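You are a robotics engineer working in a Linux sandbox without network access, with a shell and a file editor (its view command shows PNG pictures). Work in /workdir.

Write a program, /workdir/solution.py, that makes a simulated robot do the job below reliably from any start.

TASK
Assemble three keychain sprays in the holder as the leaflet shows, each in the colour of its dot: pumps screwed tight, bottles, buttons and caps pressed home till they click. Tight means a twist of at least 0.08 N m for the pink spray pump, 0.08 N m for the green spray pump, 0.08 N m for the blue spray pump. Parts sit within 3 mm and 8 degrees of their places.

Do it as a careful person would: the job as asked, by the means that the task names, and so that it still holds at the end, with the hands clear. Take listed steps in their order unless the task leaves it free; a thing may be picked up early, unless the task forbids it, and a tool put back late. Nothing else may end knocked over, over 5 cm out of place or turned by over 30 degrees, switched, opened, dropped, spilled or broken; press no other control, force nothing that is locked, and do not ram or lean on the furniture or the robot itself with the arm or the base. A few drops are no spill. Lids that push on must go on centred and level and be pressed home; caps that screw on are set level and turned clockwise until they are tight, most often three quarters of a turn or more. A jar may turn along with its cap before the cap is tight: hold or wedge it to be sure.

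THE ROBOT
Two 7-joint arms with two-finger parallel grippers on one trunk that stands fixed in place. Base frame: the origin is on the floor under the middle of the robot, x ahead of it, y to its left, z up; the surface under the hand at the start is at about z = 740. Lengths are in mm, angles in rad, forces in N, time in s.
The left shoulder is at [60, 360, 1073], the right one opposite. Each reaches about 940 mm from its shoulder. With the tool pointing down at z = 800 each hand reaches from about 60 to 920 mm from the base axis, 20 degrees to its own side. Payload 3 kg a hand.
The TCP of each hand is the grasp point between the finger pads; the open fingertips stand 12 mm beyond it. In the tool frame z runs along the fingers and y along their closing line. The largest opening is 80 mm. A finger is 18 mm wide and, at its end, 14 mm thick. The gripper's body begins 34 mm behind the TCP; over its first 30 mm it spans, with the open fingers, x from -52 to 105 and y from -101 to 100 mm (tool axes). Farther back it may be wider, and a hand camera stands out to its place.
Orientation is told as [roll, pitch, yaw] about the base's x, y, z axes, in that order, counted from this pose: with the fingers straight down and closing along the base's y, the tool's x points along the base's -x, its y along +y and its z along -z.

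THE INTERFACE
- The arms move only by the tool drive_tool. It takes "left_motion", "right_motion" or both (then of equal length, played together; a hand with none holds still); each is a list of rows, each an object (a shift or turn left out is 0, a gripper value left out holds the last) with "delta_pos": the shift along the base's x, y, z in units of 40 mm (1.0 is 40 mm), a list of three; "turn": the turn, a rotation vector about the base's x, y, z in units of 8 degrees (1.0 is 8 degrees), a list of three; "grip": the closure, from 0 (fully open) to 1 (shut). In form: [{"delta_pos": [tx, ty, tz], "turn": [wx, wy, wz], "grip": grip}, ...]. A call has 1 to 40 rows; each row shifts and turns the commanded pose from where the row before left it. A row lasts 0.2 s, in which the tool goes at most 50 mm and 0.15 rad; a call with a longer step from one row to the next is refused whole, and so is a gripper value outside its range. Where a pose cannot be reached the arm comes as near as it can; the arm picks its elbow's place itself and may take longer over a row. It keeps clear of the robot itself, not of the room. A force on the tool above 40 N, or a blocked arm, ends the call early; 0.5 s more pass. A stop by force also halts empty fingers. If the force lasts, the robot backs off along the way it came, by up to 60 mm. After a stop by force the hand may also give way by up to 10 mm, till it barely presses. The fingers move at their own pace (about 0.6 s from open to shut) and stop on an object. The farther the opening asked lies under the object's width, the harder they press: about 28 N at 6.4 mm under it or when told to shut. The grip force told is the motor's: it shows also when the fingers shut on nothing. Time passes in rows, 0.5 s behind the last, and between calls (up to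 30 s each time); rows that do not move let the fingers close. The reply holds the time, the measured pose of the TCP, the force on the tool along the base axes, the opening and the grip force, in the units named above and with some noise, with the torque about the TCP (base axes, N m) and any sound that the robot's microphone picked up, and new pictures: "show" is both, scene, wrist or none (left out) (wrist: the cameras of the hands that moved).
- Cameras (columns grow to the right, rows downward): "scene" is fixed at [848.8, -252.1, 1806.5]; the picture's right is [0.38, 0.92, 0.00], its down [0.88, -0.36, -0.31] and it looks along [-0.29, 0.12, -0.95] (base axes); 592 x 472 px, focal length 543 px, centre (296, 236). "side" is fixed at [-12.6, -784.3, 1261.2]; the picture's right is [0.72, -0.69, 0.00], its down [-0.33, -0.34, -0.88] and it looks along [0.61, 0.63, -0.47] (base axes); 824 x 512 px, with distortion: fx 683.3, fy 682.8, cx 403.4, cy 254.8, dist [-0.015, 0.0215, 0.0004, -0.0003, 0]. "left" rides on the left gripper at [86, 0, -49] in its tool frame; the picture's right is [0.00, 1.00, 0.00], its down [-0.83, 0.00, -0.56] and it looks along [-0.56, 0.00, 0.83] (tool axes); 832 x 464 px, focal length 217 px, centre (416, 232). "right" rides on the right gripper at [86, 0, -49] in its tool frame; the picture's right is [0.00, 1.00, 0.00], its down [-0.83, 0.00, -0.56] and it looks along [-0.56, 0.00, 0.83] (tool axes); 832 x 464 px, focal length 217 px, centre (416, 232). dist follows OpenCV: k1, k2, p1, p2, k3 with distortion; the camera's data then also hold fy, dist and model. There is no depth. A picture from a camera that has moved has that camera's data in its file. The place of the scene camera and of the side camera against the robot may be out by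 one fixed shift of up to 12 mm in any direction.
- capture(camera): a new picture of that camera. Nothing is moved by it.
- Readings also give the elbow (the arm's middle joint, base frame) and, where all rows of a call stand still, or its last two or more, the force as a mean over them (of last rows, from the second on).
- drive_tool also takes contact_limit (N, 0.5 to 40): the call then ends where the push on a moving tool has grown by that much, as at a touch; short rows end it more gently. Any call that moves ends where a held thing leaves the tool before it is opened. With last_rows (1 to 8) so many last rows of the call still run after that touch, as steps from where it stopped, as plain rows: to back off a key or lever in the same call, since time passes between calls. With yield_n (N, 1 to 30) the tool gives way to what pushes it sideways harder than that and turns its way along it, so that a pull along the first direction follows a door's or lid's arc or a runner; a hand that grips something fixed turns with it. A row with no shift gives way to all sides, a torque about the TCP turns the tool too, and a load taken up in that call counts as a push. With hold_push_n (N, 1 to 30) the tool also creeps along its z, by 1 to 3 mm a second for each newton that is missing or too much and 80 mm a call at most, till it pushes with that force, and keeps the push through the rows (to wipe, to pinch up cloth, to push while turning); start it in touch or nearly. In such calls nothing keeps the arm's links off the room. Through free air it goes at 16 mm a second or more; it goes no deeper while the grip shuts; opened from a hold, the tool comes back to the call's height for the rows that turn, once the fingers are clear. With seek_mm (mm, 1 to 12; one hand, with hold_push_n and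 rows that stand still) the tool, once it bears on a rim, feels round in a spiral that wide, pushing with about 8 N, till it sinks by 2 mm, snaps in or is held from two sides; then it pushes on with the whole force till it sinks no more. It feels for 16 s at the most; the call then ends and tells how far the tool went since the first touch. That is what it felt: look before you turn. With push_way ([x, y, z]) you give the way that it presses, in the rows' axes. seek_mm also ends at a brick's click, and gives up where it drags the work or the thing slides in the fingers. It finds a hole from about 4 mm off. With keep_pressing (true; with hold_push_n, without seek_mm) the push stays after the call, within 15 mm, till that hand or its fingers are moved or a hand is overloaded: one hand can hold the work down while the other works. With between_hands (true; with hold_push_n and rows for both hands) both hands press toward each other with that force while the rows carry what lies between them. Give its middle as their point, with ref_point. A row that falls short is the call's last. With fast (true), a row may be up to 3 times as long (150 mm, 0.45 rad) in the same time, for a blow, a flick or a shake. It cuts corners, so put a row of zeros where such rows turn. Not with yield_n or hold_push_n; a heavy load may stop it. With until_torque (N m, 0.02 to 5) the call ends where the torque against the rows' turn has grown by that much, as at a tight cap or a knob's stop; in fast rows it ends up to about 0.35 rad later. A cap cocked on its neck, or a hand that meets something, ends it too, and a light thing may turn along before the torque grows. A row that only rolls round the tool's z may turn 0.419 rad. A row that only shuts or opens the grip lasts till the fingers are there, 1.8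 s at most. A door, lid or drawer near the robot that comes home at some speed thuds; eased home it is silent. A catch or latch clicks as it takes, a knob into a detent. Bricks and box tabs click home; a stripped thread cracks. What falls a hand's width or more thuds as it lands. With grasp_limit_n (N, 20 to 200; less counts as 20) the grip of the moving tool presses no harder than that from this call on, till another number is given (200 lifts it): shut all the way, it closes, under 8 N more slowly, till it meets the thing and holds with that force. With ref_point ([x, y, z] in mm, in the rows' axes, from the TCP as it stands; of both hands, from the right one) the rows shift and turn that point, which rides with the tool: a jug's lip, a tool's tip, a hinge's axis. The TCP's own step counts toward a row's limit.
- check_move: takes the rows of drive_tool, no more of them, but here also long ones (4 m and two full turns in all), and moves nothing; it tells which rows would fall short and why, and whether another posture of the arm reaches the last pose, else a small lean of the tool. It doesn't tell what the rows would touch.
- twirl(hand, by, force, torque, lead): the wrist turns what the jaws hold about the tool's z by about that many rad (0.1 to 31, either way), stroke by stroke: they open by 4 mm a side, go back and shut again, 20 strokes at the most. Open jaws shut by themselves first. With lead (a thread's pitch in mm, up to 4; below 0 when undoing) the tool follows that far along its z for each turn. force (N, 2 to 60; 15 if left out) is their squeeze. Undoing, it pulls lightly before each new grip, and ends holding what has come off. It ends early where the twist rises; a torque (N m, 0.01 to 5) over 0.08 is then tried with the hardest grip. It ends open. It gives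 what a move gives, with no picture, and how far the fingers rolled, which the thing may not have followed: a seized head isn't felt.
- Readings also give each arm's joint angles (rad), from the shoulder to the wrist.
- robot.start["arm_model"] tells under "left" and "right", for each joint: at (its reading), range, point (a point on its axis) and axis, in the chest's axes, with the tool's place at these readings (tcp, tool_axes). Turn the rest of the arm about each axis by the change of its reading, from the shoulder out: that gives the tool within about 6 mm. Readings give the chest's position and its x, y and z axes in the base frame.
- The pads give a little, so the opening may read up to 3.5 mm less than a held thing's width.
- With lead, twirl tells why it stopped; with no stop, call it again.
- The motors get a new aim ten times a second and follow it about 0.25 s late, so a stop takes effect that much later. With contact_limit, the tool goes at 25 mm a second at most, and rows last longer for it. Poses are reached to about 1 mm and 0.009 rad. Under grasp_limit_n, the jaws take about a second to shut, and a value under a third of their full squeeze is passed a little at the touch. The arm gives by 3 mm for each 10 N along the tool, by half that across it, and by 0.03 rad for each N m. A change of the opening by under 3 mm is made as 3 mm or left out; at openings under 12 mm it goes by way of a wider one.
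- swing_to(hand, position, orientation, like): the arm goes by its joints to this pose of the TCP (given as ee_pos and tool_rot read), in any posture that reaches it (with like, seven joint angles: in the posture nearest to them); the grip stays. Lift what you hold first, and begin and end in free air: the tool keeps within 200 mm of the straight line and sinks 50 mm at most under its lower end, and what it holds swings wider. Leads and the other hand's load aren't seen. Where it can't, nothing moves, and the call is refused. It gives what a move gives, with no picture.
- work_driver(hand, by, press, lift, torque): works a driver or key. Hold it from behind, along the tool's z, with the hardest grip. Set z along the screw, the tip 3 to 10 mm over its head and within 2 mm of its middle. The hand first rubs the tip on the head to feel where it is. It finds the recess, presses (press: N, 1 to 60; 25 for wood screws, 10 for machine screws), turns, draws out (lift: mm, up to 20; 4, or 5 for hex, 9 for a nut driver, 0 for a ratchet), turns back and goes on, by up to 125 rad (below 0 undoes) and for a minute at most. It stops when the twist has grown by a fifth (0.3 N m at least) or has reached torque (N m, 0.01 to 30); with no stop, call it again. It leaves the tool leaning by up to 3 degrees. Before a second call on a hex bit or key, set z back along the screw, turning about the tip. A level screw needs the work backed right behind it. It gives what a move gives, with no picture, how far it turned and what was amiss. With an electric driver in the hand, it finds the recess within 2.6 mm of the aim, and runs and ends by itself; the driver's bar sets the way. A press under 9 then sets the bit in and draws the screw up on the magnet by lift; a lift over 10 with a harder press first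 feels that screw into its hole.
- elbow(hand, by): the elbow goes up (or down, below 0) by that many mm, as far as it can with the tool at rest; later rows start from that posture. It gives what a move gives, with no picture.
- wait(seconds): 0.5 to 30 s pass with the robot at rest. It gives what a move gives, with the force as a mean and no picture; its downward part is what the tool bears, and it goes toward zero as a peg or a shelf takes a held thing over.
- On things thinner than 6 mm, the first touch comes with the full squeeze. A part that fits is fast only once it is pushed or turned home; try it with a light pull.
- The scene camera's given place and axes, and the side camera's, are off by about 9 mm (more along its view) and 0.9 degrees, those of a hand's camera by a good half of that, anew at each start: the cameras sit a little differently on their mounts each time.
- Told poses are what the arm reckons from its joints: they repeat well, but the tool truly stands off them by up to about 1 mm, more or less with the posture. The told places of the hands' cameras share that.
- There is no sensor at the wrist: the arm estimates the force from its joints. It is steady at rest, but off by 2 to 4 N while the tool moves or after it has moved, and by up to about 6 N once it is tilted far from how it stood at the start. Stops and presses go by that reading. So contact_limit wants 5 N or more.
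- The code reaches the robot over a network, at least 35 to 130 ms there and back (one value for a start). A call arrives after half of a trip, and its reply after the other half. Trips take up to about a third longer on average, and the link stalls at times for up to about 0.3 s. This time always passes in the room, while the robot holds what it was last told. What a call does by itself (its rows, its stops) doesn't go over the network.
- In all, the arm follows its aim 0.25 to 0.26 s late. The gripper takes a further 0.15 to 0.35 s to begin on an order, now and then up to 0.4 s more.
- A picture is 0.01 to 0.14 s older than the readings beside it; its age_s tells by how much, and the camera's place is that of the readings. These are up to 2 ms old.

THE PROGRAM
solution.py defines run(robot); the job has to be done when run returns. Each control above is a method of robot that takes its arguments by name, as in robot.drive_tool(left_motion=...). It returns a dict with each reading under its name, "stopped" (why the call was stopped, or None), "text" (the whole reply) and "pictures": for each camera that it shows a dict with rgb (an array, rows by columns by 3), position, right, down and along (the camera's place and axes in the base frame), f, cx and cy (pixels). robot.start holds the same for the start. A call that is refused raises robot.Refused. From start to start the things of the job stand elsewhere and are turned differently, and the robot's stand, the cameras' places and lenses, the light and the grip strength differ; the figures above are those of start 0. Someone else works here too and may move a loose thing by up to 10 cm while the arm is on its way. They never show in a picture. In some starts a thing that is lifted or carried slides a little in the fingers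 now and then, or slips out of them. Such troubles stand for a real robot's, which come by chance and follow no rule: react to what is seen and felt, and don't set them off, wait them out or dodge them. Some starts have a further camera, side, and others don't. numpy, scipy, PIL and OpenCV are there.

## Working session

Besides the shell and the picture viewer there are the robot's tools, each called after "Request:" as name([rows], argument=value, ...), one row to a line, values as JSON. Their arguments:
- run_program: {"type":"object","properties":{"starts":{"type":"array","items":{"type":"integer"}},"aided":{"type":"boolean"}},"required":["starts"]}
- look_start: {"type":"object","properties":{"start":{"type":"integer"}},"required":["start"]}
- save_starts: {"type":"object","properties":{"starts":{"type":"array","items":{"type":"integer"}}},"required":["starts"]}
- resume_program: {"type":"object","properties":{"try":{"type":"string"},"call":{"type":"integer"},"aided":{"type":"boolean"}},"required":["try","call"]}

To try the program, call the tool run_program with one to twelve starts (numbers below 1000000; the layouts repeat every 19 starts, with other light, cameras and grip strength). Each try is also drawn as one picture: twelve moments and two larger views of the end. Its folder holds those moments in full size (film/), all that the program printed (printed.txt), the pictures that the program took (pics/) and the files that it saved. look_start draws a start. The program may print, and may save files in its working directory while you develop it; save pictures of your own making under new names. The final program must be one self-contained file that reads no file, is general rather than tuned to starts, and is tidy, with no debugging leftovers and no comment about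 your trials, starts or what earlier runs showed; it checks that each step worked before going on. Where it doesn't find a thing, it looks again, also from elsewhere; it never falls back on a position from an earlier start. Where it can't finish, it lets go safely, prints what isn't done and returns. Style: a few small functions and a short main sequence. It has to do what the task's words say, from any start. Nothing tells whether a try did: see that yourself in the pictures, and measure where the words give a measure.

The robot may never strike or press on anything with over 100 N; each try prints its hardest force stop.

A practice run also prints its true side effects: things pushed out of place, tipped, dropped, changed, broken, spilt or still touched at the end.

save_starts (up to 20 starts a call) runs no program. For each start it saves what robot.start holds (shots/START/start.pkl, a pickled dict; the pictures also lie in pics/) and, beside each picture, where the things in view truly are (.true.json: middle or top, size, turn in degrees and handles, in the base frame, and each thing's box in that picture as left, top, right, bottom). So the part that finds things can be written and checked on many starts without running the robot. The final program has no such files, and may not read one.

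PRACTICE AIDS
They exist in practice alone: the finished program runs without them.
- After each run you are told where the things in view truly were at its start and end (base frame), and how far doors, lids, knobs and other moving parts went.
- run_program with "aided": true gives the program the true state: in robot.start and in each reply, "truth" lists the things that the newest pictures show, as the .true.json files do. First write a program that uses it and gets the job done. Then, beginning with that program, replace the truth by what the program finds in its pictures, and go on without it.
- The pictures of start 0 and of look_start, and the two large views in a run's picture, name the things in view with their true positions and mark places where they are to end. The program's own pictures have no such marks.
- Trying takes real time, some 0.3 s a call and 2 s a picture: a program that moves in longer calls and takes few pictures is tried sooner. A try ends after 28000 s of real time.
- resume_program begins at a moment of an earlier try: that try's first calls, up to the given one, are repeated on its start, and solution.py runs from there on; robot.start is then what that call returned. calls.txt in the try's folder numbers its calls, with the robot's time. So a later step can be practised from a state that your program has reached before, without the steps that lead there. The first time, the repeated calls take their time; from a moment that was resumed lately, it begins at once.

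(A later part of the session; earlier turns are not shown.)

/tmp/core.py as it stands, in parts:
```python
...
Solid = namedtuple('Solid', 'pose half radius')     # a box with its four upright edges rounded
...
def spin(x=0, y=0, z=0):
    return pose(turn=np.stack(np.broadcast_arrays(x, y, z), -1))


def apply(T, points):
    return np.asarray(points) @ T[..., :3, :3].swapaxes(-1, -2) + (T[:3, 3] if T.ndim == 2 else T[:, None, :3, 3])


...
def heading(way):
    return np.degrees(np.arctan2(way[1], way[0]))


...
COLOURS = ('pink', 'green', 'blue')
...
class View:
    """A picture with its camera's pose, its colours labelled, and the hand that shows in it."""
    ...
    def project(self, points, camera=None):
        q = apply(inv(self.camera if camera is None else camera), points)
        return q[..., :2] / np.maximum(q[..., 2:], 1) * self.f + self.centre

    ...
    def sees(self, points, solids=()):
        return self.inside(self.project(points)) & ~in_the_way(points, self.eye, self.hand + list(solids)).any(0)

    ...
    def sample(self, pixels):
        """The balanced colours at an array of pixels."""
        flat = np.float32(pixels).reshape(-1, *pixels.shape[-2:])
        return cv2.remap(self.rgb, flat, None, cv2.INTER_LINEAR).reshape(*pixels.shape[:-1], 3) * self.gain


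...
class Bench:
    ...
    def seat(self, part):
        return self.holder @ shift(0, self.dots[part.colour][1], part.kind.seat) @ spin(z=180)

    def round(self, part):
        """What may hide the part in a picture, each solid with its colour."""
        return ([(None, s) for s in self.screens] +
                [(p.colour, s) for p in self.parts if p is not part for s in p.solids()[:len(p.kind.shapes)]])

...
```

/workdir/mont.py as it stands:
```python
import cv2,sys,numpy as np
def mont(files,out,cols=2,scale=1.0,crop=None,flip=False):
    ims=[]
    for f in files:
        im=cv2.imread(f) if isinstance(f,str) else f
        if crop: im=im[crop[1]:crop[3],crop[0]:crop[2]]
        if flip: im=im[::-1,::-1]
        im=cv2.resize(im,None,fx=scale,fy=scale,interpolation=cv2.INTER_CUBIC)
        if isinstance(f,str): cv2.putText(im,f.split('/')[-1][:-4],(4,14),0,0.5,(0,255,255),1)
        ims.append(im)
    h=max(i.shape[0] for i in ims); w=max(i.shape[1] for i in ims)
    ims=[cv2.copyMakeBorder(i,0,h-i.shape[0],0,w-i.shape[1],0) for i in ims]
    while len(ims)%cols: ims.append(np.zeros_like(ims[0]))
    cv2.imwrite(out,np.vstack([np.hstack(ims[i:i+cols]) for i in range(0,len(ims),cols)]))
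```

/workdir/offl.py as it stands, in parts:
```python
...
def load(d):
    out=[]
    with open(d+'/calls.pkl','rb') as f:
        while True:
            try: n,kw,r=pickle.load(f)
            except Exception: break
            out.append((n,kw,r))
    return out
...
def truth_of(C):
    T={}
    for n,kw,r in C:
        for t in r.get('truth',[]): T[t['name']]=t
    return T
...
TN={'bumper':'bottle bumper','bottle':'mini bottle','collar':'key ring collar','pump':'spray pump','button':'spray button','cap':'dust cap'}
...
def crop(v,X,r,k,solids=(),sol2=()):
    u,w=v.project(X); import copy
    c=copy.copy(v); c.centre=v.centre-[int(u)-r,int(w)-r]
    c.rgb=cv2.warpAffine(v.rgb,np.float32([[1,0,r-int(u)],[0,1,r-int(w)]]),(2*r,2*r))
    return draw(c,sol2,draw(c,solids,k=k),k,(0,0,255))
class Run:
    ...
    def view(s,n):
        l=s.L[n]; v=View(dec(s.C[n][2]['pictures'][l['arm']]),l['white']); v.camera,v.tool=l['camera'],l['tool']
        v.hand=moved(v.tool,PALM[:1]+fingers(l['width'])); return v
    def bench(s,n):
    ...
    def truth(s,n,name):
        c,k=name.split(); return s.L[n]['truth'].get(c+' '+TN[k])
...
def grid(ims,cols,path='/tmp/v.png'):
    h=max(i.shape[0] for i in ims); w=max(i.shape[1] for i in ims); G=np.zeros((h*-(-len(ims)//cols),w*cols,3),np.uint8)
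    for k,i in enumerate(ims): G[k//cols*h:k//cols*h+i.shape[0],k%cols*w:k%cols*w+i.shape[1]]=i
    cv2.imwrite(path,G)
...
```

```bash
cd /workdir && cat src/h_work.py; cat t_full.py dev_log.py
```

```text
# ------------------------------------------------------------------ handling a part

def close_in(arm, goal):
    """Bring the open hand round a part, gently, and give up if it meets something on the way."""
    arm.line(goal @ shift(z=-APPROACH + 12))
    arm.line(goal, 25, contact_limit=7)
    if norm((arm.tool - goal)[:3, 3]) > 3.5:
        raise Trouble(f'the {arm.name} hand met something')


def take(arm, part, grasp, views):
    """Pick the part up, after a last look from just over it."""
    bench = arm.bench
    bench.other(arm).park()
    arm.grip(grasp.opening)
    arm.swing(part.pose @ grasp.reach @ shift(z=-APPROACH))
    view = arm.look()
    if not is_there(bench, part, [view]):
        raise Trouble(f'the {part} has been moved')
    settle(bench, part, views + [view])
    tool = part.pose @ grasp.reach
    way = way_out(bench, part, tool, grasp.hold, min(grasp.opening, part.kind.width))
    close_in(arm, tool)
    width = TUBE if grasp.use == 'pass' and part.kind is PUMP else part.kind.width
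    x, _, z = apply(inv(tool), arm.tool[:3, 3])
    arm.pinch(part, grasp.hold @ shift(x, 0, z), *((0, grasp.opening - 5) if grasp.use == 'move' else (width, width)))
    for T in way or [tool @ shift(z=-APPROACH)]:
        arm.line(T, 70)


def hand_over(giver):
    """Pass the held part to the other hand, which takes it from its top."""
    part, taker = giver.part, giver.bench.other(giver)
    for _ in range(3):
        place = meeting(giver, part, giver.hold)
        if place is None:
            raise Trouble(f'there is no room to pass the {part} on')
        give, hold = place
        giver.swing(give)
        taker.grip(part.kind.width + 10)
        taker.swing(give @ inv(giver.hold) @ hold @ shift(z=-APPROACH - 10))
        if measure_hold(giver, [giver.look(), taker.look()]) < 5:
            break
        taker.park()
    hold = (meeting(giver, part, giver.hold) or place)[1]
    goal = giver.tool @ inv(giver.hold) @ hold
    close_in(taker, goal)
    taker.pinch(part, hold @ shift(z=(inv(goal) @ taker.tool)[2, 3]), part.kind.width, part.kind.width)
    giver.let_go()
    for arm in giver, taker:
        arm.line(arm.tool @ shift(z=-APPROACH))
    giver.park()
    return taker


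def handy(bench, part, where):
    """Whether the part, lying so, could be taken squarely when its turn comes and the stacks have grown."""
    poses = [other.pose for other in bench.parts]
    for other in bench.parts:
        if KINDS.index(other.kind) <= KINDS.index(part.kind):
            other.pose = where if other is part else bench.seat(other)
    plan = choose(bench, part, [grasp for grasp in square_options(bench, part) if grasp.cost < 5])
    for other, T in zip(bench.parts, poses):
        other.pose = T
    return plan is not None


def free_places(arm):
    """Poses in which the held part could rest on the mat, the roomiest first."""
    bench, kind = arm.bench, arm.part.kind
    spots = apply(bench.origin, np.mgrid[-130:50:15, -360:361:15, -19:-18].reshape(3, -1).T)
    tall = bench.screens + [s for part in bench.parts for s in moved(bench.seat(part), part.kind.solids)]
    merit = (np.minimum(distance(spots + (0, 0, 10), bench.things()), 70) + 0.4 * np.minimum(distance(spots, tall), 110)
             - 0.04 * np.abs(spots[:, 1] - arm.side * 170))
    attitudes = [resting(kind, T @ inv(arm.hold)) for T in (arm.tool, DOWN)] + [spin(y=45) @ DOWN @ inv(arm.hold)]
    for attitude in attitudes:
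        attitude[:3, 3] = 0
        points, left = apply(attitude, skin(kind.solids, 3)), merit.copy()
        lifted = shift(*-(points.min(0) + points.max(0))[:2] / 2, -points[:, 2].min()) @ attitude
        for _ in range(6 * ((attitude @ arm.hold)[2, 2] < -0.55)):
            spot = spots[np.argmax(left)]
            left[norm(spots - spot, axis=1) < 50] = -np.inf
            poses = shift(*spot) @ spin(z=np.arange(0, 360, 30)) @ lifted
            yield from sorted(poses, key=lambda T: arm.bother(T @ arm.hold) - 0.5 * T[0, 2])


def has_room(arm, where, margin):
    """Whether the held part can be lowered straight to a pose, and the hand then be drawn back."""
    way, things, opening = shift(z=np.arange(4, 60, 11)) @ where, arm.bench.things(), min(arm.width + 12, 80)
    return (gap_to(apply(way, skin(arm.part.kind.solids, 5)), things).min() > margin and
            room(way @ arm.hold, opening, things) > 0.6 * margin and can_reach(arm, arm.part, way[0] @ arm.hold, opening))


def set_down(arm):
    """Put the held part on a free spot, if possible one from which it can be taken well."""
    bench, part, hold = arm.bench, arm.part, arm.hold
    places = (list(islice((T for T in free_places(arm) if has_room(arm, T, 12)), 16)) or
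              list(islice((T for T in free_places(arm) if has_room(arm, T, 4)), 4)))
    if not places:
        raise Trouble(f'there is no room to put the {part} down')
    where = next((T for T in places if handy(bench, part, T)), places[0])
    arm.swing(shift(z=55) @ where @ hold)
    arm.line(shift(z=20) @ where @ hold)
    lower(arm, where @ hold, 1.5)
    part.pose = arm.tool @ inv(hold)
    arm.let_go()
    arm.line(arm.tool @ shift(z=-APPROACH))


def pick(bench, part, squarely=True):
    """Measure the part and take it, or else a neighbour that is in the way: the arm, and what its grasp is good for."""
    arm = bench.nearest_arms(part)[0]
    views = inspect(arm, part)
    plan = squarely and orient(arm, part, views) and choose(bench, part, square_options(bench, part))
    plan = plan or choose(bench, part, loose_options(bench, part))
    if plan:
        take(plan[0], part, plan[1], views)
        return plan[0], plan[1].use
    loose = [other for other in bench.parts if other is not part and not other.fitted and other.pose is not None]
    if not (squarely and loose):
        raise Trouble(f'there is no way to take the {part}')
    return pick(bench, min(loose, key=lambda other: distance(part.pose[None, :3, 3], other.solids())[0]), False)


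def fetch(bench, part):
    """Get the part into a hand that holds it from its top, and return that arm."""
    for _ in range(5):
        arm, use = pick(bench, part)
        if use == 'pass':
            arm = hand_over(arm)
        if use == 'fit' or use == 'pass' and part.kind is not BUTTON:
            return arm
        set_down(arm)
    raise Trouble(f'the {part} could not be brought upright')


# ------------------------------------------------------------------ fitting a part

TORQUE = 0.14       # N m, well over what counts as tight
PITCH, THREAD = 3, 6


def lower(arm, goal, beyond=5):
    """Lower the hand till it touches, and tell how far over the goal it then is."""
    if (arm.tool - goal)[2, 3] < 14 or not arm.line(shift(z=12) @ goal, 25, contact_limit=6):
        arm.line(shift(z=-beyond) @ goal, 10, contact_limit=6)
    return (arm.tool - goal)[2, 3]


def press(arm, clicks, pushes):
    """Push down harder and harder till there has been a click, and tell whether there has."""
    for push in pushes:
        if arm.bench.clicks == clicks:
            arm.drive([{}] * 6, hold_push_n=push, push_way=[0, 0, -1])
    return arm.bench.clicks > clicks


def feel_in(arm, goal):
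    """Lower the part onto its seat and press it; on a rim, feel round, then try a little aside. Tell whether it is on."""
    kind, clicks = arm.part.kind, arm.bench.clicks

    def on_rim():
        return (arm.tool - goal)[2, 3] > kind.rim and arm.bench.clicks == clicks

    for x, y in ((0, 0), (1.7, 0), (-1.7, 0), (0, 1.7), (0, -1.7), (3.4, 0), (-3.4, 0)):
        aim = shift(*goal[:2, :2] @ (x, y)) @ goal
        if x or y:
            arm.line(shift(z=4 + max(0, kind.rim + 2 - (arm.tool - goal)[2, 3])) @ arm.tool, 30)
            arm.line(shift(z=(arm.tool - goal)[2, 3]) @ aim, 30)
        if lower(arm, aim) < 30 and on_rim() and not (x or y):
            arm.drive([{}] * 3, hold_push_n=8, seek_mm=4)
        if not on_rim() and (press(arm, clicks, kind.pushes) or kind not in (BUTTON, CAP)):
            return True
    return False


def put_on(arm):
    """Bring the held part over its stack, see how it sits in the fingers, and tell whether it then goes on."""
    bench, part = arm.bench, arm.part
    stack = [s for other in bench.parts if other.fitted and other.colour == part.colour for s in other.solids()]
    rise = hull(bench.screens[0], *stack)[:, 2].max() - hull(*moved(bench.seat(part), part.kind.solids))[:, 2].min()

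    def goal():
        seat = best_seat(arm, part, arm.hold)
        if seat is None:
            raise Trouble(f'the {part} cannot be brought to its seat')
        return seat @ arm.hold

    arm.swing(shift(z=rise + 35) @ goal())
    for _ in range(2):
        view = arm.look()
        measure_hold(arm, [view] + (side_views(arm) if part.kind in (BOTTLE, PUMP) else []))
        track_holder(bench, [view])
        arm.swing(shift(z=rise + 12) @ (aim := goal()))
        if feel_in(arm, aim):
            return True
        arm.line(shift(z=rise + 35) @ aim, 60)
    return False


def press_with_fingertips(arm, part):
    """Press the top of a stack, and tell whether it has clicked or is right down."""
    top = hull(*part.solids())[:, 2].max()
    goal, clicks = shift(*part.pose[:2, 3], top + 12) @ spin(z=heading(-arm.tool[:3, 0])) @ DOWN, arm.bench.clicks
    arm.grip(0)
    arm.line(shift(z=15) @ goal)
    lower(arm, goal)
    home = press(arm, clicks, (12, *BOTTLE.pushes)) or (arm.tool - goal)[2, 3] < 1
    arm.line(shift(z=45) @ goal)
    return home


def screw_tight(arm, part):
    """Grip the pump anew, upright, and turn it till it is tight and down its thread; if it won't go, undo it again."""
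    goal = shift(*part.pose[:2, 3], part.pose[2, 3] + part.kind.tips + 12) @ spin(z=heading(-arm.tool[:3, 0])) @ DOWN
    arm.line(shift(z=THREAD) @ goal, 30)
    reply = arm.call('twirl', hand=arm.name, by=31, force=20, torque=TORQUE, lead=PITCH)
    if 'twist' in (reply['stopped'] or '') and reply['fingers rolled'] > 1.6 * np.pi * THREAD / PITCH:
        return True
    arm.call('twirl', hand=arm.name, by=-16, force=30, lead=-PITCH)
    arm.grip(part.kind.width + 12)
    return False


def sits_well(arm, part):
    """Whether the part shows on its seat, and a collar's ring toward the dot; it is given the pose that shows."""
    bench, view = arm.bench, arm.look()
    track_holder(bench, [view])
    part.pose = seat = bench.seat(part)
    if not is_there(bench, part, [view]):
        raise Trouble(f'the {part} is not on its seat')
    if part.kind is COLLAR:
        part.pose = variants(part, [view], [])[0][0]
        fit(part, [view], bench.round(part), slack=(1, 1, 0.1, 0.1, 0.1, 9), reaches=(4, 3))
    return angle(part.pose[:3, 0], seat[:3, 0]) < 5


def turn_over(arm):
    """Take the held part to be upside down, and let the other hand take it by its lower end."""
    arm.hold = spin(x=180) @ arm.hold
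    return hand_over(arm)


def fit_part(arm):
    """Put the held part on its stack and make it fast; press again while a click is missing or has been undone."""
    bench, part, clicks = arm.bench, arm.part, arm.bench.clicks
    if not (put_on(arm) or part.kind is CAP and put_on(arm := turn_over(arm))):
        raise Trouble(f'the {part} does not go on')
    arm.let_go()
    part.pose = bench.seat(part)
    part.fast = screw_tight(arm, part) if part.kind is PUMP else bench.clicks > clicks
    arm.line(shift(z=50) @ arm.tool)
    if part.kind.pushes and bench.clicks - bench.pops <= sum(bool(other.fitted and other.kind.pushes) for other in bench.parts):
        part.fast |= press_with_fingertips(arm, part)
    if not part.fast and (part.kind.pushes or part.kind is PUMP):
        raise Trouble(f'the {part} is not fast')
    part.fitted = sits_well(arm, part)


# ------------------------------------------------------------------ the job

def back_off(arm):
    """Free the hand: draw it back along its fingers, put down what it holds, and park it."""
    if arm.part is None and arm.width < 12:
        arm.grip(14)
    if room([arm.tool], arm.width, arm.bench.obstacles(arm), 30) < 30:
        arm.line(arm.tool @ shift(z=-APPROACH - 15), 60)
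    if arm.part:
        set_down(arm)
    arm.park()


def next_step(bench):
    """Clear one part out of a corner that the stacks would shut, or else fit the next one."""
    loose = [part for part in bench.parts if not part.fitted]
    due = [part for part in loose if part.kind is loose[0].kind and part.pose is not None]
    if not due:
        raise Trouble(f'the {loose[0]} was not found')
    for part in loose:
        if part.pose is not None and part.chances:
            part.chances -= 1
            if not handy(bench, part, part.pose):
                set_down(pick(bench, part, squarely=False)[0])
            part.chances = 0
    part = next((part for part in due if choose(bench, part, square_options(bench, part))), due[0])
    fit_part(fetch(bench, part))


def attempt(bench, step, *arguments):
    try:
        step(*arguments)
    except (Trouble, bench.robot.Refused) as trouble:
        print(f'Trouble: {trouble}')


def assemble(bench):
    survey(bench)
    for _ in range(2 * len(bench.parts)):
        if not all(part.fitted for part in bench.parts):
            next_step(bench)


def run(robot):
    bench = Bench(robot)
    for _ in range(20):
        if not any(arm.part for arm in bench.arms):
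            attempt(bench, assemble, bench)
        for arm in sorted(bench.arms, key=lambda arm: arm.part is not None):
            attempt(bench, back_off, arm)
        if all(part.fitted for part in bench.parts):
            return
    print('Not done:', ', '.join(str(part) for part in bench.parts if not part.fitted))
import sys as _sys
_run = run
_TN={'bumper':'bottle bumper','bottle':'mini bottle','collar':'key ring collar','pump':'spray pump','button':'spray button','cap':'dust cap'}
_TC={'bumper':[0,0,0],'bottle':[0,0,9.5],'collar':[12.5,0,0],'pump':[0,0,-25],'button':[0,0,0],'cap':[0,0,0]}
_G={'truth':{}}
def _ev(*a):
    print(f"{_G['r'].n:4d} {_G['r'].t:6.0f}", *a, file=_G['ev'], flush=True)
def _f(v,n=1): return '['+' '.join(f'{x:.{n}f}' for x in np.ravel(v))+']'
def _err(p,T):
    t=_G['truth'].get(p.colour+' '+_TN[p.kind.name])
    if t is None or T is None: return ''
    s=f"err {_f(apply(T,_TC[p.kind.name])-t['centre'])} tilt {angle(T[:3,2],(0,0,1)):.0f}/{t.get('tilt')}"
    if p.kind.faces_dot: s+=f" yaw {np.degrees(np.arctan2(T[1,0],T[0,0])):.0f}/{t.get('yaw')}"
    return s
_put=Logged.put
def _put2(s,name,kw,r):
    for t in r.get('truth',[]): _G['truth'][t['name']]=t
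    _put(s,name,kw,r)
    if name!='start' and 'text' in r:
        for l in r['text'].split('\n'):
            if 'heard' in l: _ev('      ',l)
        if r.get('stopped'): _ev('      stopped:',r['stopped'][:70])
Logged.put=_put2
_look=Arm.look
def _look2(arm):
    v=_look(arm); f=_sys._getframe(1); tags=[]; part=None
    while f and len(tags)<8:
        tags.append(f.f_code.co_name)
        if part is None and isinstance(f.f_locals.get('part'),Part): part=f.f_locals['part']
        f=f.f_back
    b=arm.bench
    _pickle.dump(dict(n=_G['r'].n,tags=tags,arm=arm.name,camera=v.camera,tool=v.tool,width=arm.width,white=arm.white,part=str(part),
        holds={a.name:(str(a.part),a.hold,a.tool,a.width) for a in b.arms},poses={str(p):(p.pose,p.fitted) for p in b.parts},holder=b.holder,origin=b.origin,dots=b.dots,
        fix=arm.fix,bias=arm.bias,truth=dict(_G['truth'])),_G['lk']); _G['lk'].flush()
    return v
Arm.look=_look2
def _wrap(name,after):
    fn=globals()[name]
    def w(*a,**k):
        c=_time.process_time()
        r=fn(*a,**k)
        s=after(r,*a,**k)
        if s is not None: _ev(name,s,f'cpu {_time.process_time()-c:.1f}' if _time.process_time()-c>3 else '')
        return r
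    w.__dict__=fn.__dict__
    globals()[name]=w
_wrap('survey',lambda r,b:'\n'+'\n'.join(f'         {p} {_f(p.pose[:3,3],0) if p.pose is not None else None} {_err(p,p.pose)}' for p in b.parts if not p.fitted))
_wrap('inspect',lambda r,arm,p:f'{p} {arm.name} share {p.share:.2f} {_err(p,p.pose)}')
_wrap('orient',lambda r,arm,p,v:f'{p} {r} views {len(v)} {hollow.raw} {_err(p,p.pose)}' if p.kind in (BUTTON,CAP,BUMPER) else None)
_wrap('take',lambda r,arm,p,g,v:f'{p} {arm.name} {g.use} cost {g.cost:.1f} w {arm.width:.1f}')
_wrap('measure_hold',lambda r,arm,v:f'{arm.part} {arm.name} share {measure_hold.info[0]:.2f} d(tool) {_f((inv(measure_hold.info[2])@measure_hold.info[1])[:3,3])} {_f(turn_between(np.eye(4),inv(measure_hold.info[2])@measure_hold.info[1]))} {_err(arm.part,arm.tool@inv(arm.hold))}')
_wrap('hand_over',lambda r,g:f'{r.part} to {r.name} w {r.width:.1f}')
_wrap('set_down',lambda r,arm:f'{arm.name}')
_wrap('lower',lambda r,arm,g,*a:f'{arm.part} over {r:.1f} F {_f(arm.reading("contact_force"))}')
_wrap('feel_in',lambda r,arm,g:f'{r} {_f((arm.tool-g)[:3,3])}')
_wrap('press',lambda r,arm,c,p:f'{r} F {_f(arm.reading("contact_force"))} z {arm.tool[2,3]:.1f}' if p else None)
_wrap('press_with_fingertips',lambda r,arm,p:f'{r}')
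_wrap('screw_tight',lambda r,arm,p:f'{r} z {arm.tool[2,3]-p.pose[2,3]-8:.1f}')
_wrap('sits_well',lambda r,arm,p:None if r else f'False {_err(p,p.pose)}')
_wrap('fit_part',lambda r,arm:'DONE '+' '.join(f'{p} {_err(p,p.pose)}' for p in arm.bench.parts if p.fitted and not getattr(p,'_told',0) and not setattr(p,'_told',1)))
hollow.raw=[]
_init=Trouble.__init__
def _init2(s,*a):
    _init(s,*a); _ev('TROUBLE',*a)
Trouble.__init__=_init2
def run(robot):
    _G.update(r=Logged(robot),ev=open('events.txt','w'),lk=open('looks.pkl','wb'))
    try: _run(_G['r'])
    except Exception:
        _ev(_tb.format_exc()); print(_tb.format_exc()[-600:])
    print('calls',_G['r'].n,'t',_G['r'].t)

# ---------------------------------------------------------------- development harness
import pickle as _pickle, time as _time, traceback as _tb
class Logged:
    def __init__(s, robot):
        s._r = robot; s.start = robot.start; s.Refused = robot.Refused; s.n = 0; s.t = 0
        s.f = open('calls.pkl', 'wb'); s.put('start', {}, robot.start)
    def put(s, name, kw, r):
        r = dict(r)
        if 'pictures' in r:
            r['pictures'] = {k: {**p, 'rgb': cv2.imencode('.png', np.asarray(p['rgb']), [cv2.IMWRITE_PNG_COMPRESSION, 1])[1]} for k, p in r['pictures'].items() if k != 'side'}
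        _pickle.dump((name, kw, r), s.f); s.f.flush()
    def __getattr__(s, name):
        def call(**kw):
            s.n += 1
            if s.t > 2600: raise RuntimeError('dev time limit')
            try: r = getattr(s._r, name)(**kw)
            except s.Refused as e:
                s.put(name, kw, {'refused': str(e)}); raise
            s.put(name, kw, r); s.t = r.get('time_s', s.t)
            return r
        return call
```

```bash
cd /workdir && cat offl.py sub.py ev.sh t41.py t9.py; ls runs | tail -40
```

```text
import pickle,glob,sys,time,numpy as np,cv2,json
from mont import mont
np.set_printoptions(precision=2,suppress=True,linewidth=200)
SRC=''.join(open(f).read() for f in sorted(glob.glob('/workdir/src/*.py')))
open('/tmp/core.py','w').write(SRC)
exec(compile(SRC,'/tmp/core.py','exec'))
def load(d):
    out=[]
    with open(d+'/calls.pkl','rb') as f:
        while True:
            try: n,kw,r=pickle.load(f)
            except Exception: break
            out.append((n,kw,r))
    return out
def dec(p): return {**p,'rgb':cv2.imdecode(p['rgb'],1)} if p['rgb'].ndim<3 else p
class Fake:
    """kinematic stand-in"""
    class Refused(Exception): pass
    def __init__(s,start): s.start=start; s.st={**start,'text':''}; s.t=0; s.log=[]
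    def swing_to(s,hand,position,orientation,like):
        dq=np.abs(np.array(like)-s.st[hand+'_joint angles']).max(); s.t+=dq/.65+.7
        s.log.append((hand,np.round(position),np.round(like,2),round(dq,2),s.st[('left' if hand=='right' else 'right')+'_joint angles']))
        s.st.update({hand+'_ee_pos':position,hand+'_tool_rot':orientation,hand+'_joint angles':like,'stopped':None}); return dict(s.st)
    def capture(s,camera): return {'pictures':s.start['pictures']}
def truth_of(C):
    T={}
    for n,kw,r in C:
        for t in r.get('truth',[]): T[t['name']]=t
    return T
def survey_of(d):
    """bench with holder, and uncalibrated views per arm"""
    C=load(d); st=dict(C[0][2]); st['pictures']={k:dec(p) for k,p in st['pictures'].items()}
    f=Fake(st); b=Bench(f); find_holder(b); V={'left':[],'right':[]}
    for n,kw,r in C:
        if n=='capture':
            f.capture=lambda camera,r=r:{'pictures':{camera:dec(r['pictures'][camera])}}
            a=b.arms[kw['camera']=='right']; V[a.name].append(a.look())
            if len(V['right'])==6: break
    T=truth_of(C[:28]); H=np.array(T['blue key ring collar']['centre'])+[98,-275,5]
    return b,V,T,H
TN={'bumper':'bottle bumper','bottle':'mini bottle','collar':'key ring collar','pump':'spray pump','button':'spray button','cap':'dust cap'}
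TC={'bumper':[0,0,0],'bottle':[0,0,9.5],'collar':[12.5,0,0],'pump':[0,0,-25],'button':[0,0,0],'cap':[0,0,0]}
def calibrated(d):
    b,V,T,H=survey_of(d)
    measure_holder(b,[V['left'],V['right']])
    return b,V['left']+V['right'],T,H
def report(p,T):
    if p.pose is None: return f'{p} MISSING'
    t=T.get(p.colour+' '+TN[p.kind.name]); c=apply(p.pose,TC[p.kind.name]); tilt=angle(p.pose[:3,2],(0,0,1))
    e=c-t['centre'] if t else c
    return f'{str(p):13s} sh {getattr(p,"share",0):.2f} riv {getattr(p,"rival",0):.2f} flip {getattr(p,"flip",0):.2f} err {e.round(1)} tilt {tilt:.0f}/{t["tilt"] if t else "?"}'
def draw(v,solids,im=None,k=1,col=(0,255,255)):
    if im is None: im=cv2.resize(v.rgb[...,::-1],None,fx=k,fy=k,interpolation=cv2.INTER_CUBIC)
    for s in solids:
        X=corners(s)
        if apply(inv(v.camera),X)[:,2].min()<5: continue
        h=cv2.convexHull(np.float32((v.project(X)+.5)*k-.5)); cv2.polylines(im,[np.int32(np.clip(h,-9000,9000)*16)],True,col,1,cv2.LINE_AA,4)
    return im
def crop(v,X,r,k,solids=(),sol2=()):
    u,w=v.project(X); import copy
    c=copy.copy(v); c.centre=v.centre-[int(u)-r,int(w)-r]
    c.rgb=cv2.warpAffine(v.rgb,np.float32([[1,0,r-int(u)],[0,1,r-int(w)]]),(2*r,2*r))
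    return draw(c,sol2,draw(c,solids,k=k),k,(0,0,255))
class Run:
    def __init__(s,d):
        s.d=d=d if d.startswith('runs') else 'runs/'+d; s.C=load(d); s.L={}
        with open(d+'/looks.pkl','rb') as f:
            while True:
                try: l=pickle.load(f)
                except Exception: break
                s.L[l['n']]=l
    def view(s,n):
        l=s.L[n]; v=View(dec(s.C[n][2]['pictures'][l['arm']]),l['white']); v.camera,v.tool=l['camera'],l['tool']
        v.hand=moved(v.tool,PALM[:1]+fingers(l['width'])); return v
    def bench(s,n):
        l=s.L[n]; st=dict(s.C[0][2]); st['pictures']={k:dec(p) for k,p in st['pictures'].items()}
        for c in s.C[:n]: st.update({k:v for k,v in c[2].items() if k!='pictures'})
        b=Bench(Fake(dict(s.C[0][2],pictures=st['pictures']))); b.readings.update(st); b.robot.st.update(st); b.set_origin(l.get('origin',l['holder'])); b.set_holder(l['holder']); b.dots=l['dots']; b.P={str(p):p for p in b.parts}
        for p in b.parts: p.pose,p.fitted=l['poses'][str(p)]
        for a in b.arms:
            m=[x for x in s.L.values() if x['arm']==a.name and x['white'] is not None]
            if m: a.fix,a.bias,a.white=m[0]['fix'],m[0]['bias'],m[0]['white']
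            a.part=b.P.get(l['holds'][a.name][0]); a.hold=l['holds'][a.name][1]
        return b
    def truth(s,n,name):
        c,k=name.split(); return s.L[n]['truth'].get(c+' '+TN[k])
    def find(s,tag,part=''): return [n for n,l in s.L.items() if tag in l['tags'] and part in l['part']]
def grid(ims,cols,path='/tmp/v.png'):
    h=max(i.shape[0] for i in ims); w=max(i.shape[1] for i in ims); G=np.zeros((h*-(-len(ims)//cols),w*cols,3),np.uint8)
    for k,i in enumerate(ims): G[k//cols*h:k//cols*h+i.shape[0],k%cols*w:k%cols*w+i.shape[1]]=i
    cv2.imwrite(path,G)
def outl(v,part,r,k,labels=False):
    X=part.pose[:3,3]; im=crop(v,X,r,k); u,w=np.int_(v.project(X)); o=np.array([u-r,w-r])
    if labels:
        lab=cv2.warpAffine(np.uint8(v.labels==COLOURS.index(part.colour)),np.float32([[1,0,-o[0]],[0,1,-o[1]]]),(2*r,2*r))
        cs,_=cv2.findContours(cv2.resize(lab,None,fx=k,fy=k,interpolation=cv2.INTER_NEAREST),cv2.RETR_LIST,cv2.CHAIN_APPROX_NONE); cv2.drawContours(im,cs,-1,(255,255,255),1)
    _,px,_=outline(v,[apply(part.pose,sh) for sh in part.kind.shapes])
    for p in px: cv2.circle(im,tuple(np.int_((p-o+.5)*k-.5)),1,(0,255,255),-1)
    return im
def sub(path,*pairs):
    s=open(path).read()
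    for a,b in zip(pairs[::2],pairs[1::2]):
        assert s.count(a)==1,(path,a,s.count(a)); s=s.replace(a,b)
    open(path,'w').write(s)
def between(path,a,b,new):
    s=open(path).read(); i=s.index(a); j=s.index(b,i) if b else len(s)
    open(path,'w').write(s[:i]+new+s[j:])
#!/bin/sh
# ev.sh run from to
grep -v '^         ' runs/$1/events.txt | grep -v 'stopped: stopped in row.*force on the tool changed' | grep -v -E 'press_home True|feel_in True| survey $' | awk -v a=${2:-0} -v b=${3:-99999} '$1>=a && $1<=b' | sed 's/  */ /g' | cut -c1-140
# button yaw: believed minus true at orient and in hand, and the true yaw from then on
from offl import *
import re
for d in sorted(glob.glob('runs/'+sys.argv[1]+'*')):
    C=load(d); o=[]; last={}
    for l in open(d+'/events.txt'):
        m=re.search(r'(\d+) +\d+ (orient|measure_hold|fit_part DONE) (\w+) button.* tilt (\d+)/\S+ yaw (-?\d+)/(-?[\d.]+)',l)
        if not m or int(m[4])>20: continue
        e=(int(m[5])-float(m[6])+90+180)%360-180
        if m[2]=='orient': s=f'{m[3][0]} or{e:.0f}'
        elif m[2]=='measure_hold':
            n=int(m[1]); s+=f' mh{e:.0f} true'; Y=[(t['yaw']+90+180)%360-180 for c in C[n:n+9] for t in c[2].get('truth',[]) if t['name']==m[3]+' spray button']; s+=','.join(f'{y:.0f}' for y in Y)+f' @{n}'
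        else: o.append(s)
    print(d[-2:],' | '.join(o))
# kinematic dry run of the whole job
import offl
from offl import *
from t5 import scene
from multiprocessing import Pool
import traceback
def one(s):
    out=[]; b=scene(s); f=b.robot; f.t=0
    def drive_tool(left_motion=None,right_motion=None,**k):
        arm=b.arms[left_motion is None]; rows=left_motion or right_motion; T=inv(arm.bias)@arm.tool; h=arm.name
        for r in rows:
            T=pose(T[:3,3]+40*np.array(r.get('delta_pos',(0,0,0))),8*np.array(r.get('turn',(0,0,0.))))@shift(*-T[:3,3])@T
            if 'grip' in r: f.st[h+'_grip_width']=80*(1-r['grip']); f.t+=.8
            f.t+=.2
        f.t+=.7
        q=arm.joints.solve(T,arm.reading('joint angles')[None])
        if len(q): f.st[h+'_joint angles']=q[0]
        else: out.append(f'   line IK fails {h} {arm.part} {arm.reading("joint angles")} '+' '.join(x.name for x in traceback.extract_stack()[-6:]))
        f.st.update({h+'_ee_pos':T[:3,3],h+'_tool_rot':Rotation.from_matrix((T@DOWN)[:3,:3]).as_euler('xyz'),'stopped':None})
        return dict(f.st)
    f.drive_tool=drive_tool
    class V: pass
    def look(arm):
        v=V(); v.eye=(arm.tool@arm.mount)[:3,3]; v.hand=[]; return v
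    offl.Arm.look=look
    def pinch(arm,part,hold,least,most):
        w=max(least,min(most,part.kind.width))-1
        f.st[arm.name+'_grip_width']=b.readings[arm.name+'_grip_width']=w
        arm.part,arm.hold,arm.held_width,part.pose=part,hold,w,None
    offl.Arm.pinch=pinch
    def lower(arm,goal,beyond=5): arm.line(goal,15); return 0
    offl.lower=lower; offl.locate=offl.orient=offl.is_there=offl.press=offl.screw_tight=offl.sits_well=lambda *a:True
    offl.settle=offl.measure_hold=offl.track_holder=lambda *a:0
    def press(arm,c,p): b.clicks+=bool(p); return True
    offl.press=press; _po=offl.put_on; flipped=set()
    def put_on(arm):
        r=_po(arm)
        if arm.part.kind is CAP and str(arm.part) not in flipped:
            flipped.add(str(arm.part)); arm.line(shift(z=60)@arm.tool); b.clicks-=1; return False
        return r
    offl.put_on=put_on
    seq=[]; SV=[]; _sv=offl.side_views
    def sv(arm):
        r=_sv(arm); SV.append(round(norm(r[0].eye-arm.tool[:3,3])) if r else None); return r
    offl.side_views=sv
    if not hasattr(offl,'_take'): offl._take=offl.take
    def take(arm,part,g,v): seq.append(f'{part.colour[0]}{part.kind.name[:3]}:{arm.name[0]}{g.use[0]}'); offl._take(arm,part,g,v)
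    offl.take=take
    t0=time.process_time(); cleared=set()
    try:
        while not all(p.fitted for p in b.parts): next_step(b)
        for a in b.arms: back_off(a)
    except Trouble as e: out.append('   TROUBLE '+str(e)+' @ '+' > '.join(x.name for x in traceback.extract_tb(e.__traceback__))+' '+str(seq[-1:]))
    except Exception: out.append(traceback.format_exc())
    F=[]
    for h,_,q,_,qo in f.log:
        a=b.arms[h=='right']; pa=a.joints.forward(np.array([q]))[1][0]; pb=b.other(a).joints.forward(np.array([qo]))[1][0]
        F.append(norm(np.linspace(pa[3],pa[5],12)[:,None]-np.linspace(pb[3],pb[5],12)[None],axis=2).min())
    out.append(f'   forearms {np.sort(F)[:10].round()} side {SV}')
    return '\n'.join([f'--- L{s%19} cpu {time.process_time()-t0:.0f} sim {f.t:.0f} picks {len(seq)} '+' '.join(x for x in seq if x[-1]=='m')]+out)
if __name__=='__main__':
    S=[int(a) for a in sys.argv[1:]] or range(19,38)
    with Pool(2,maxtasksperchild=1) as P:
        for o in P.imap(one,S): print(o,flush=True)
010_start33
010_start34
010_start35
010_start36
010_start37
011_start5
012_start19
012_start20
012_start23
012_start26
012_start31
012_start35
013_start19
013_start20
013_start23
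013_start26
013_start29
013_start31
013_start34
013_start35
014_start38
014_start39
014_start42
014_start45
014_start48
014_start53
014_start54
014_start56
015_start59
015_start60
015_start61
015_start62
015_start63
015_start65
015_start66
015_start68
015_start69
015_start70
015_start71
015_start74
```

```bash
cd /workdir && export OMP_NUM_THREADS=1 OPENBLAS_NUM_THREADS=1 && cp -r src src_015 && cat > t42.py <<'E'
from offl import *
import pickle
S=[]
for d in sorted(glob.glob('runs/01[345]*')):
    try: R=Run(d)
    except Exception as e: print(d,e); continue
    for n in R.L:
        l=R.L[n]
        if 'collar' in l['part'] and ('sits_well' in l['tags']):
            t=R.truth(n,l['part']); b=R.bench(n)
            S.append(dict(d=d[5:],n=n,part=l['part'],view=R.view(n),seat=b.seat(b.P[l['part']]),truth=t,round=b.round(b.P[l['part']])))
            print(d[5:],n,l['part'],t and t.get('yaw'),round(heading(S[-1]['seat'][:3,0]),1))
for s in S:
    v=s['view']; s['view']=dict(v.__dict__); s['view']['hand']=[tuple(x) for x in v.hand]; s['round']=[(c,tuple(x)) for c,x in s['round']]
pickle.dump(S,open('/tmp/ring.pkl','wb'))
E
python t42.py | awk '{printf "%s | ", $0} END {print ""}' | cut -c1-6000
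```

```text
014_start38 403 pink collar 179.0 179.9 | 014_start38 428 green collar 178.0 179.9 | 014_start38 454 blue collar 179.0 179.9 | 014_start39 369 pink collar 179.0 180.0 | 014_start39 394 green collar 180.0 180.0 | 014_start39 420 blue collar 180.0 180.0 | 014_start42 409 pink collar 180.0 179.9 | 014_start42 448 green collar -179.0 179.9 | 014_start42 492 blue collar -180.0 179.9 | 014_start45 374 pink collar 179.0 179.9 | 014_start45 399 green collar -180.0 179.9 | 014_start45 425 blue collar -180.0 179.9 | 014_start48 515 pink collar 179.0 -179.9 | 014_start48 540 green collar 178.0 -179.9 | 014_start48 566 blue collar 180.0 -179.9 | 014_start53 374 pink collar 180.0 180.0 | 014_start53 399 green collar 179.0 180.0 | 014_start53 425 blue collar 179.0 180.0 | 014_start54 384 pink collar -179.0 -179.9 | 014_start54 409 green collar -180.0 -179.9 | 014_start54 434 blue collar -179.0 -179.9 | 014_start56 473 pink collar -179.0 -179.9 | 014_start56 498 green collar 179.0 -179.9 | 014_start56 524 blue collar 179.0 -179.9 | 015_start59 346 pink collar -177.0 179.9 | 015_start59 371 green collar -180.0 179.9 | 015_start59 397 blue collar 178.0 179.9 | 015_start60 377 pink collar 179.0 180.0 | 015_start60 402 green collar -179.0 180.0 | 015_start60 427 blue collar -180.0 -180.0 | 015_start61 344 pink collar 179.0 -180.0 | 015_start61 369 green collar 179.0 179.8 | 015_start61 394 blue collar 180.0 179.7 | 015_start62 373 pink collar -179.0 -178.4 | 015_start62 398 green collar -178.0 -178.5 | 015_start62 423 blue collar 155.0 -178.5 | 015_start63 432 pink collar 178.0 179.3 | 015_start63 457 green collar 179.0 179.4 | 015_start63 483 blue collar 179.0 179.5 | 015_start65 345 pink collar 180.0 -179.9 | 015_start65 370 green collar -180.0 -180.0 | 015_start65 396 blue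 collar -179.0 180.0 | 015_start66 401 pink collar 180.0 180.0 | 015_start66 426 green collar -179.0 180.0 | 015_start66 452 blue collar 179.0 -180.0 | 015_start68 368 pink collar 179.0 -179.9 | 015_start68 393 green collar 180.0 -179.9 | 015_start68 418 blue collar 180.0 -179.9 | 015_start69 328 pink collar 180.0 -179.8 | 015_start69 353 green collar 179.0 -179.9 | 015_start69 379 blue collar 180.0 -179.9 | 015_start70 322 pink collar -180.0 179.9 | 015_start70 347 green collar -180.0 179.9 | 015_start70 372 blue collar 179.0 180.0 | 015_start71 336 pink collar 179.0 -179.7 | 015_start71 411 blue collar 179.0 -179.8 | 015_start74 421 pink collar -179.0 -179.6 | 015_start74 446 green collar 180.0 -179.6 | 015_start74 472 blue collar -180.0 -179.6 | 
```

```bash
cd /workdir && export OMP_NUM_THREADS=1 OPENBLAS_NUM_THREADS=1 && cat > t43.py <<'E'
from offl import *
S=pickle.load(open('/tmp/ring.pkl','rb'))
for s in S:
    v=View.__new__(View); v.__dict__.update(s['view']); v.hand=[Solid(*x) for x in v.hand]; s['view']=v; s['round']=[(c,Solid(*x)) for c,x in s['round']]
if __name__=='__main__':
    ims=[]
    for s in [S[i] for i in (0,4,8,13,17,24,26,30,35,36,44,50)]:
        v=s['view']; T=s['seat']@spin(z=s['truth']['yaw']-heading(s['seat'][:3,0]))
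        X=apply(s['seat'],(16,0,0)); k=3; r=55
        im=crop(v,X,r,k); u,w=np.int_(v.project(X)); o=np.array([u-r,w-r])
        for p in v.project(apply(T,spin(z=np.arange(0,360,45))[:,:3,0]*10+(28,0,0))): cv2.circle(im,tuple(np.int_((p-o+.5)*k-.5)),1,(0,255,255),-1)
        cv2.putText(im,s['d'][-2:]+' '+s['part'][:5],(3,12),0,.45,(0,0,255)); ims.append(im)
    grid(ims,4)
E
python t43.py
```

```text
(no output)
```

View /tmp/v.png

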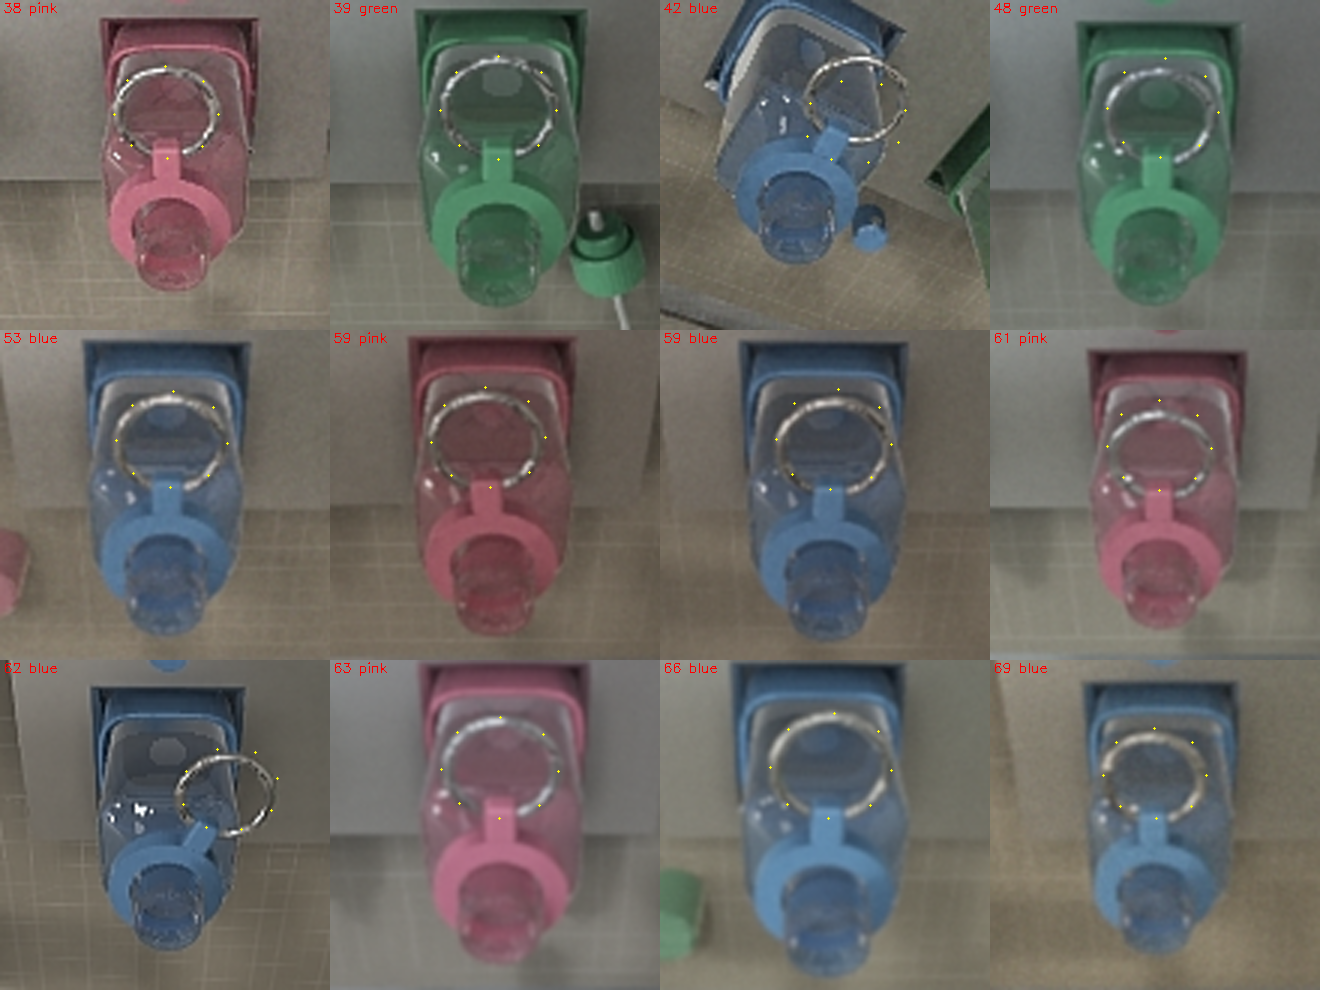

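```bash
cd /workdir && export OMP_NUM_THREADS=1 OPENBLAS_NUM_THREADS=1 && cat > t44.py <<'E'
from t43 import *
def key_ring(view,T,turns=np.arange(-60,60.5)):
    ring = spin(z=np.arange(-140, 141, 10))[:, :3, 0]
    best=[]
    for sag in (-4,-3,-2,-1,0,1,2,3,4):
        circles=np.array([ring*r+(28,0,sag) for r in (8,10,12)])
        pts=apply(T@spin(z=turns),circles.reshape(-1,3)).reshape(len(turns),3,-1,3)
        inner,wire,outer=np.log(view.sample(view.project(pts)).min(-1)+8).transpose(1,0,2)
        seen=view.sees(pts[:,1].reshape(-1,3)).reshape(wire.shape)
        sc=(np.clip(np.minimum(wire-inner,wire-outer)/.25,-.3,1)*seen).sum(1)/(seen.sum(1)+3)
        best.append(sc)
    best=np.array(best); i,j=np.unravel_index(best.argmax(),best.shape)
    far=best[:,np.abs(turns-turns[j])>10].max()
    return turns[j],best.max(),far,i-4
E=[]
for s in S:
    t,sc,far,sag=key_ring(s['view'],s['seat'])
    tr=(s['truth']['yaw']-heading(s['seat'][:3,0])+180)%360-180
    E.append((t-tr,sc,far,sag))
    if abs(t-tr)>1.8 or sc<.4 or far>.6*sc or abs(tr)>4: print(s['d'],s['part'],t,round(tr,1),round(sc,2),round(far,2),sag)
E=np.array(E); print(E.mean(0),E.std(0),E.min(0),E.max(0))
E
python t44.py
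```

```text
014_start38 green collar -3.0 -1.9 0.37 0.31 0
014_start38 blue collar -1.0 -0.9 0.36 0.22 2
014_start39 pink collar -3.0 -1.0 0.29 0.08 2
014_start39 green collar -1.0 0.0 0.35 0.11 2
014_start39 blue collar 2.0 0.0 0.33 0.13 0
014_start42 pink collar 0.0 0.1 0.38 0.09 2
014_start42 green collar 6.0 1.1 0.46 0.27 -4
014_start42 blue collar 11.0 0.1 0.23 0.09 0
014_start45 pink collar 0.0 -0.9 0.35 0.13 4
014_start45 blue collar 3.0 0.1 0.42 0.12 1
014_start48 pink collar 2.0 -1.1 0.3 0.09 2
014_start48 green collar -3.0 -2.1 0.36 0.1 4
014_start48 blue collar 2.0 -0.1 0.34 0.09 4
014_start53 pink collar -1.0 0.0 0.35 0.03 2
014_start54 pink collar 2.0 0.9 0.32 0.14 4
014_start54 green collar 2.0 -0.1 0.42 0.11 3
015_start59 pink collar 5.0 3.1 0.43 0.1 3
015_start59 green collar -1.0 0.1 0.34 0.07 4
015_start60 green collar 2.0 1.0 0.31 0.19 1
015_start60 blue collar 1.0 -0.0 0.34 0.11 0
015_start61 pink collar 1.0 -1.0 0.29 0.06 4
015_start61 green collar 0.0 -0.8 0.37 -0.0 2
015_start62 green collar -3.0 0.5 0.48 0.09 4
015_start62 blue collar -25.0 -26.5 0.38 0.17 4
015_start63 green collar 2.0 -0.4 0.51 0.04 -1
015_start65 pink collar 0.0 -0.1 0.35 0.07 2
015_start65 green collar -2.0 -0.0 0.54 0.12 1
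015_start65 blue collar -3.0 1.0 0.34 0.16 2
015_start66 pink collar -1.0 0.0 0.38 0.04 3
015_start66 green collar -1.0 1.0 0.37 0.05 4
015_start68 pink collar -1.0 -1.1 0.4 0.16 2
015_start68 green collar 2.0 -0.1 0.5 0.15 -1
015_start69 green collar 0.0 -1.1 0.37 0.08 2
015_start69 blue collar 2.0 -0.1 0.49 0.07 2
015_start74 blue collar -1.0 -0.4 0.38 0.09 4
[0.52 0.41 0.1  1.53] [2.05 0.07 0.05 1.77] [-4.03  0.23 -0.   -4.  ] [10.93  0.55  0.31  4.  ]
```

```bash
cd /workdir && export OMP_NUM_THREADS=1 OPENBLAS_NUM_THREADS=1 && ls runs/015_start60 && cat > t45.py <<'E'
from offl import *
for d in sorted(glob.glob('runs/'+sys.argv[1]+'*')):
    T=truth_of(load(d)); o=[]
    for c in COLOURS:
        s=c[0]
        for k,ref in (('bumper',0),('bottle',0),('collar',180),('button',-90)):
            t=T.get(c+' '+TN[k])
            if t and t.get('yaw') is not None:
                m=90 if k in('bumper','bottle') else 360
                s+=f' {(t["yaw"]-ref+m/2)%m-m/2:3.0f}'
            else: s+='   ?'
        o.append(s)
    print(d[5:],' | '.join(o))
E
python t45.py 014; python t45.py 015; cat runs/015_start60/printed.txt | tail -5
```

```text
calls.pkl
calls.txt
events.txt
film
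film.png
looks.pkl
pics
printed.txt
solution.py
014_start38 p   0   0   0  -4 | g   0   0   0  -9 | b   0   0   0   ?
014_start39 p   0   0   0   0 | g   0   0   0  -1 | b   0   0  -1   ?
014_start42 p  -2  -2   1  -1 | g  -2  -2  -2   6 | b  -2  -1  -2   ?
014_start45 p  -1  -1   0   1 | g  -1  -1   1   1 | b  -1   0  -1   ?
014_start48 p  -1  -1   0   8 | g   0   0   0   1 | b   0   0   0   ?
014_start53 p  -2  -2  -2   5 | g   0   0   0   2 | b   1   1   0   ?
014_start54 p   1   1   1  -2 | g   1   1   1   0 | b   1   2   2   ?
014_start56 p   0   0   0  -2 | g   0   0   0   4 | b   0   0   1   ?
015_start59 p   0   0   0   3 | g   0   0  -1  -8 | b   0   0   0   ?
015_start60 p   0   0   0   0 | g   0   0   0   2 | b   1   1   1   ?
015_start61 p   0   0  -1   0 | g   0   1   0  -1 | b   0   0   3   0
015_start62 p   2   2   0   9 | g   2   2   3   2 | b   1   1 -23   ?
015_start63 p   0   0   0  -2 | g   0   0   0  -2 | b   0   0   0   ?
015_start65 p   0   0   0   0 | g   1   1   3   0 | b   0   0  -1   ?
015_start66 p   0   0   0   0 | g   1   1   1   1 | b   0   0   0   ?
015_start68 p   0   0   0   2 | g  -1  -1   0  -1 | b   1   1   2   ?
015_start69 p   0   0  -4   1 | g   1   2   1   1 | b   1   0   0   ?
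015_start70 p   0  -1  -1  -1 | g   1   1   5   0 | b   1   1   2   ?
015_start71 p   0   0  -1 -162 | g   0   0  59 151 | b   0   0  -1   ?
015_start74 p   0   1   1  -2 | g   1   0   1  -2 | b   0   0  -1   ?
Trouble: the pink button slipped out of the hand
calls 786 t 1300.1
```

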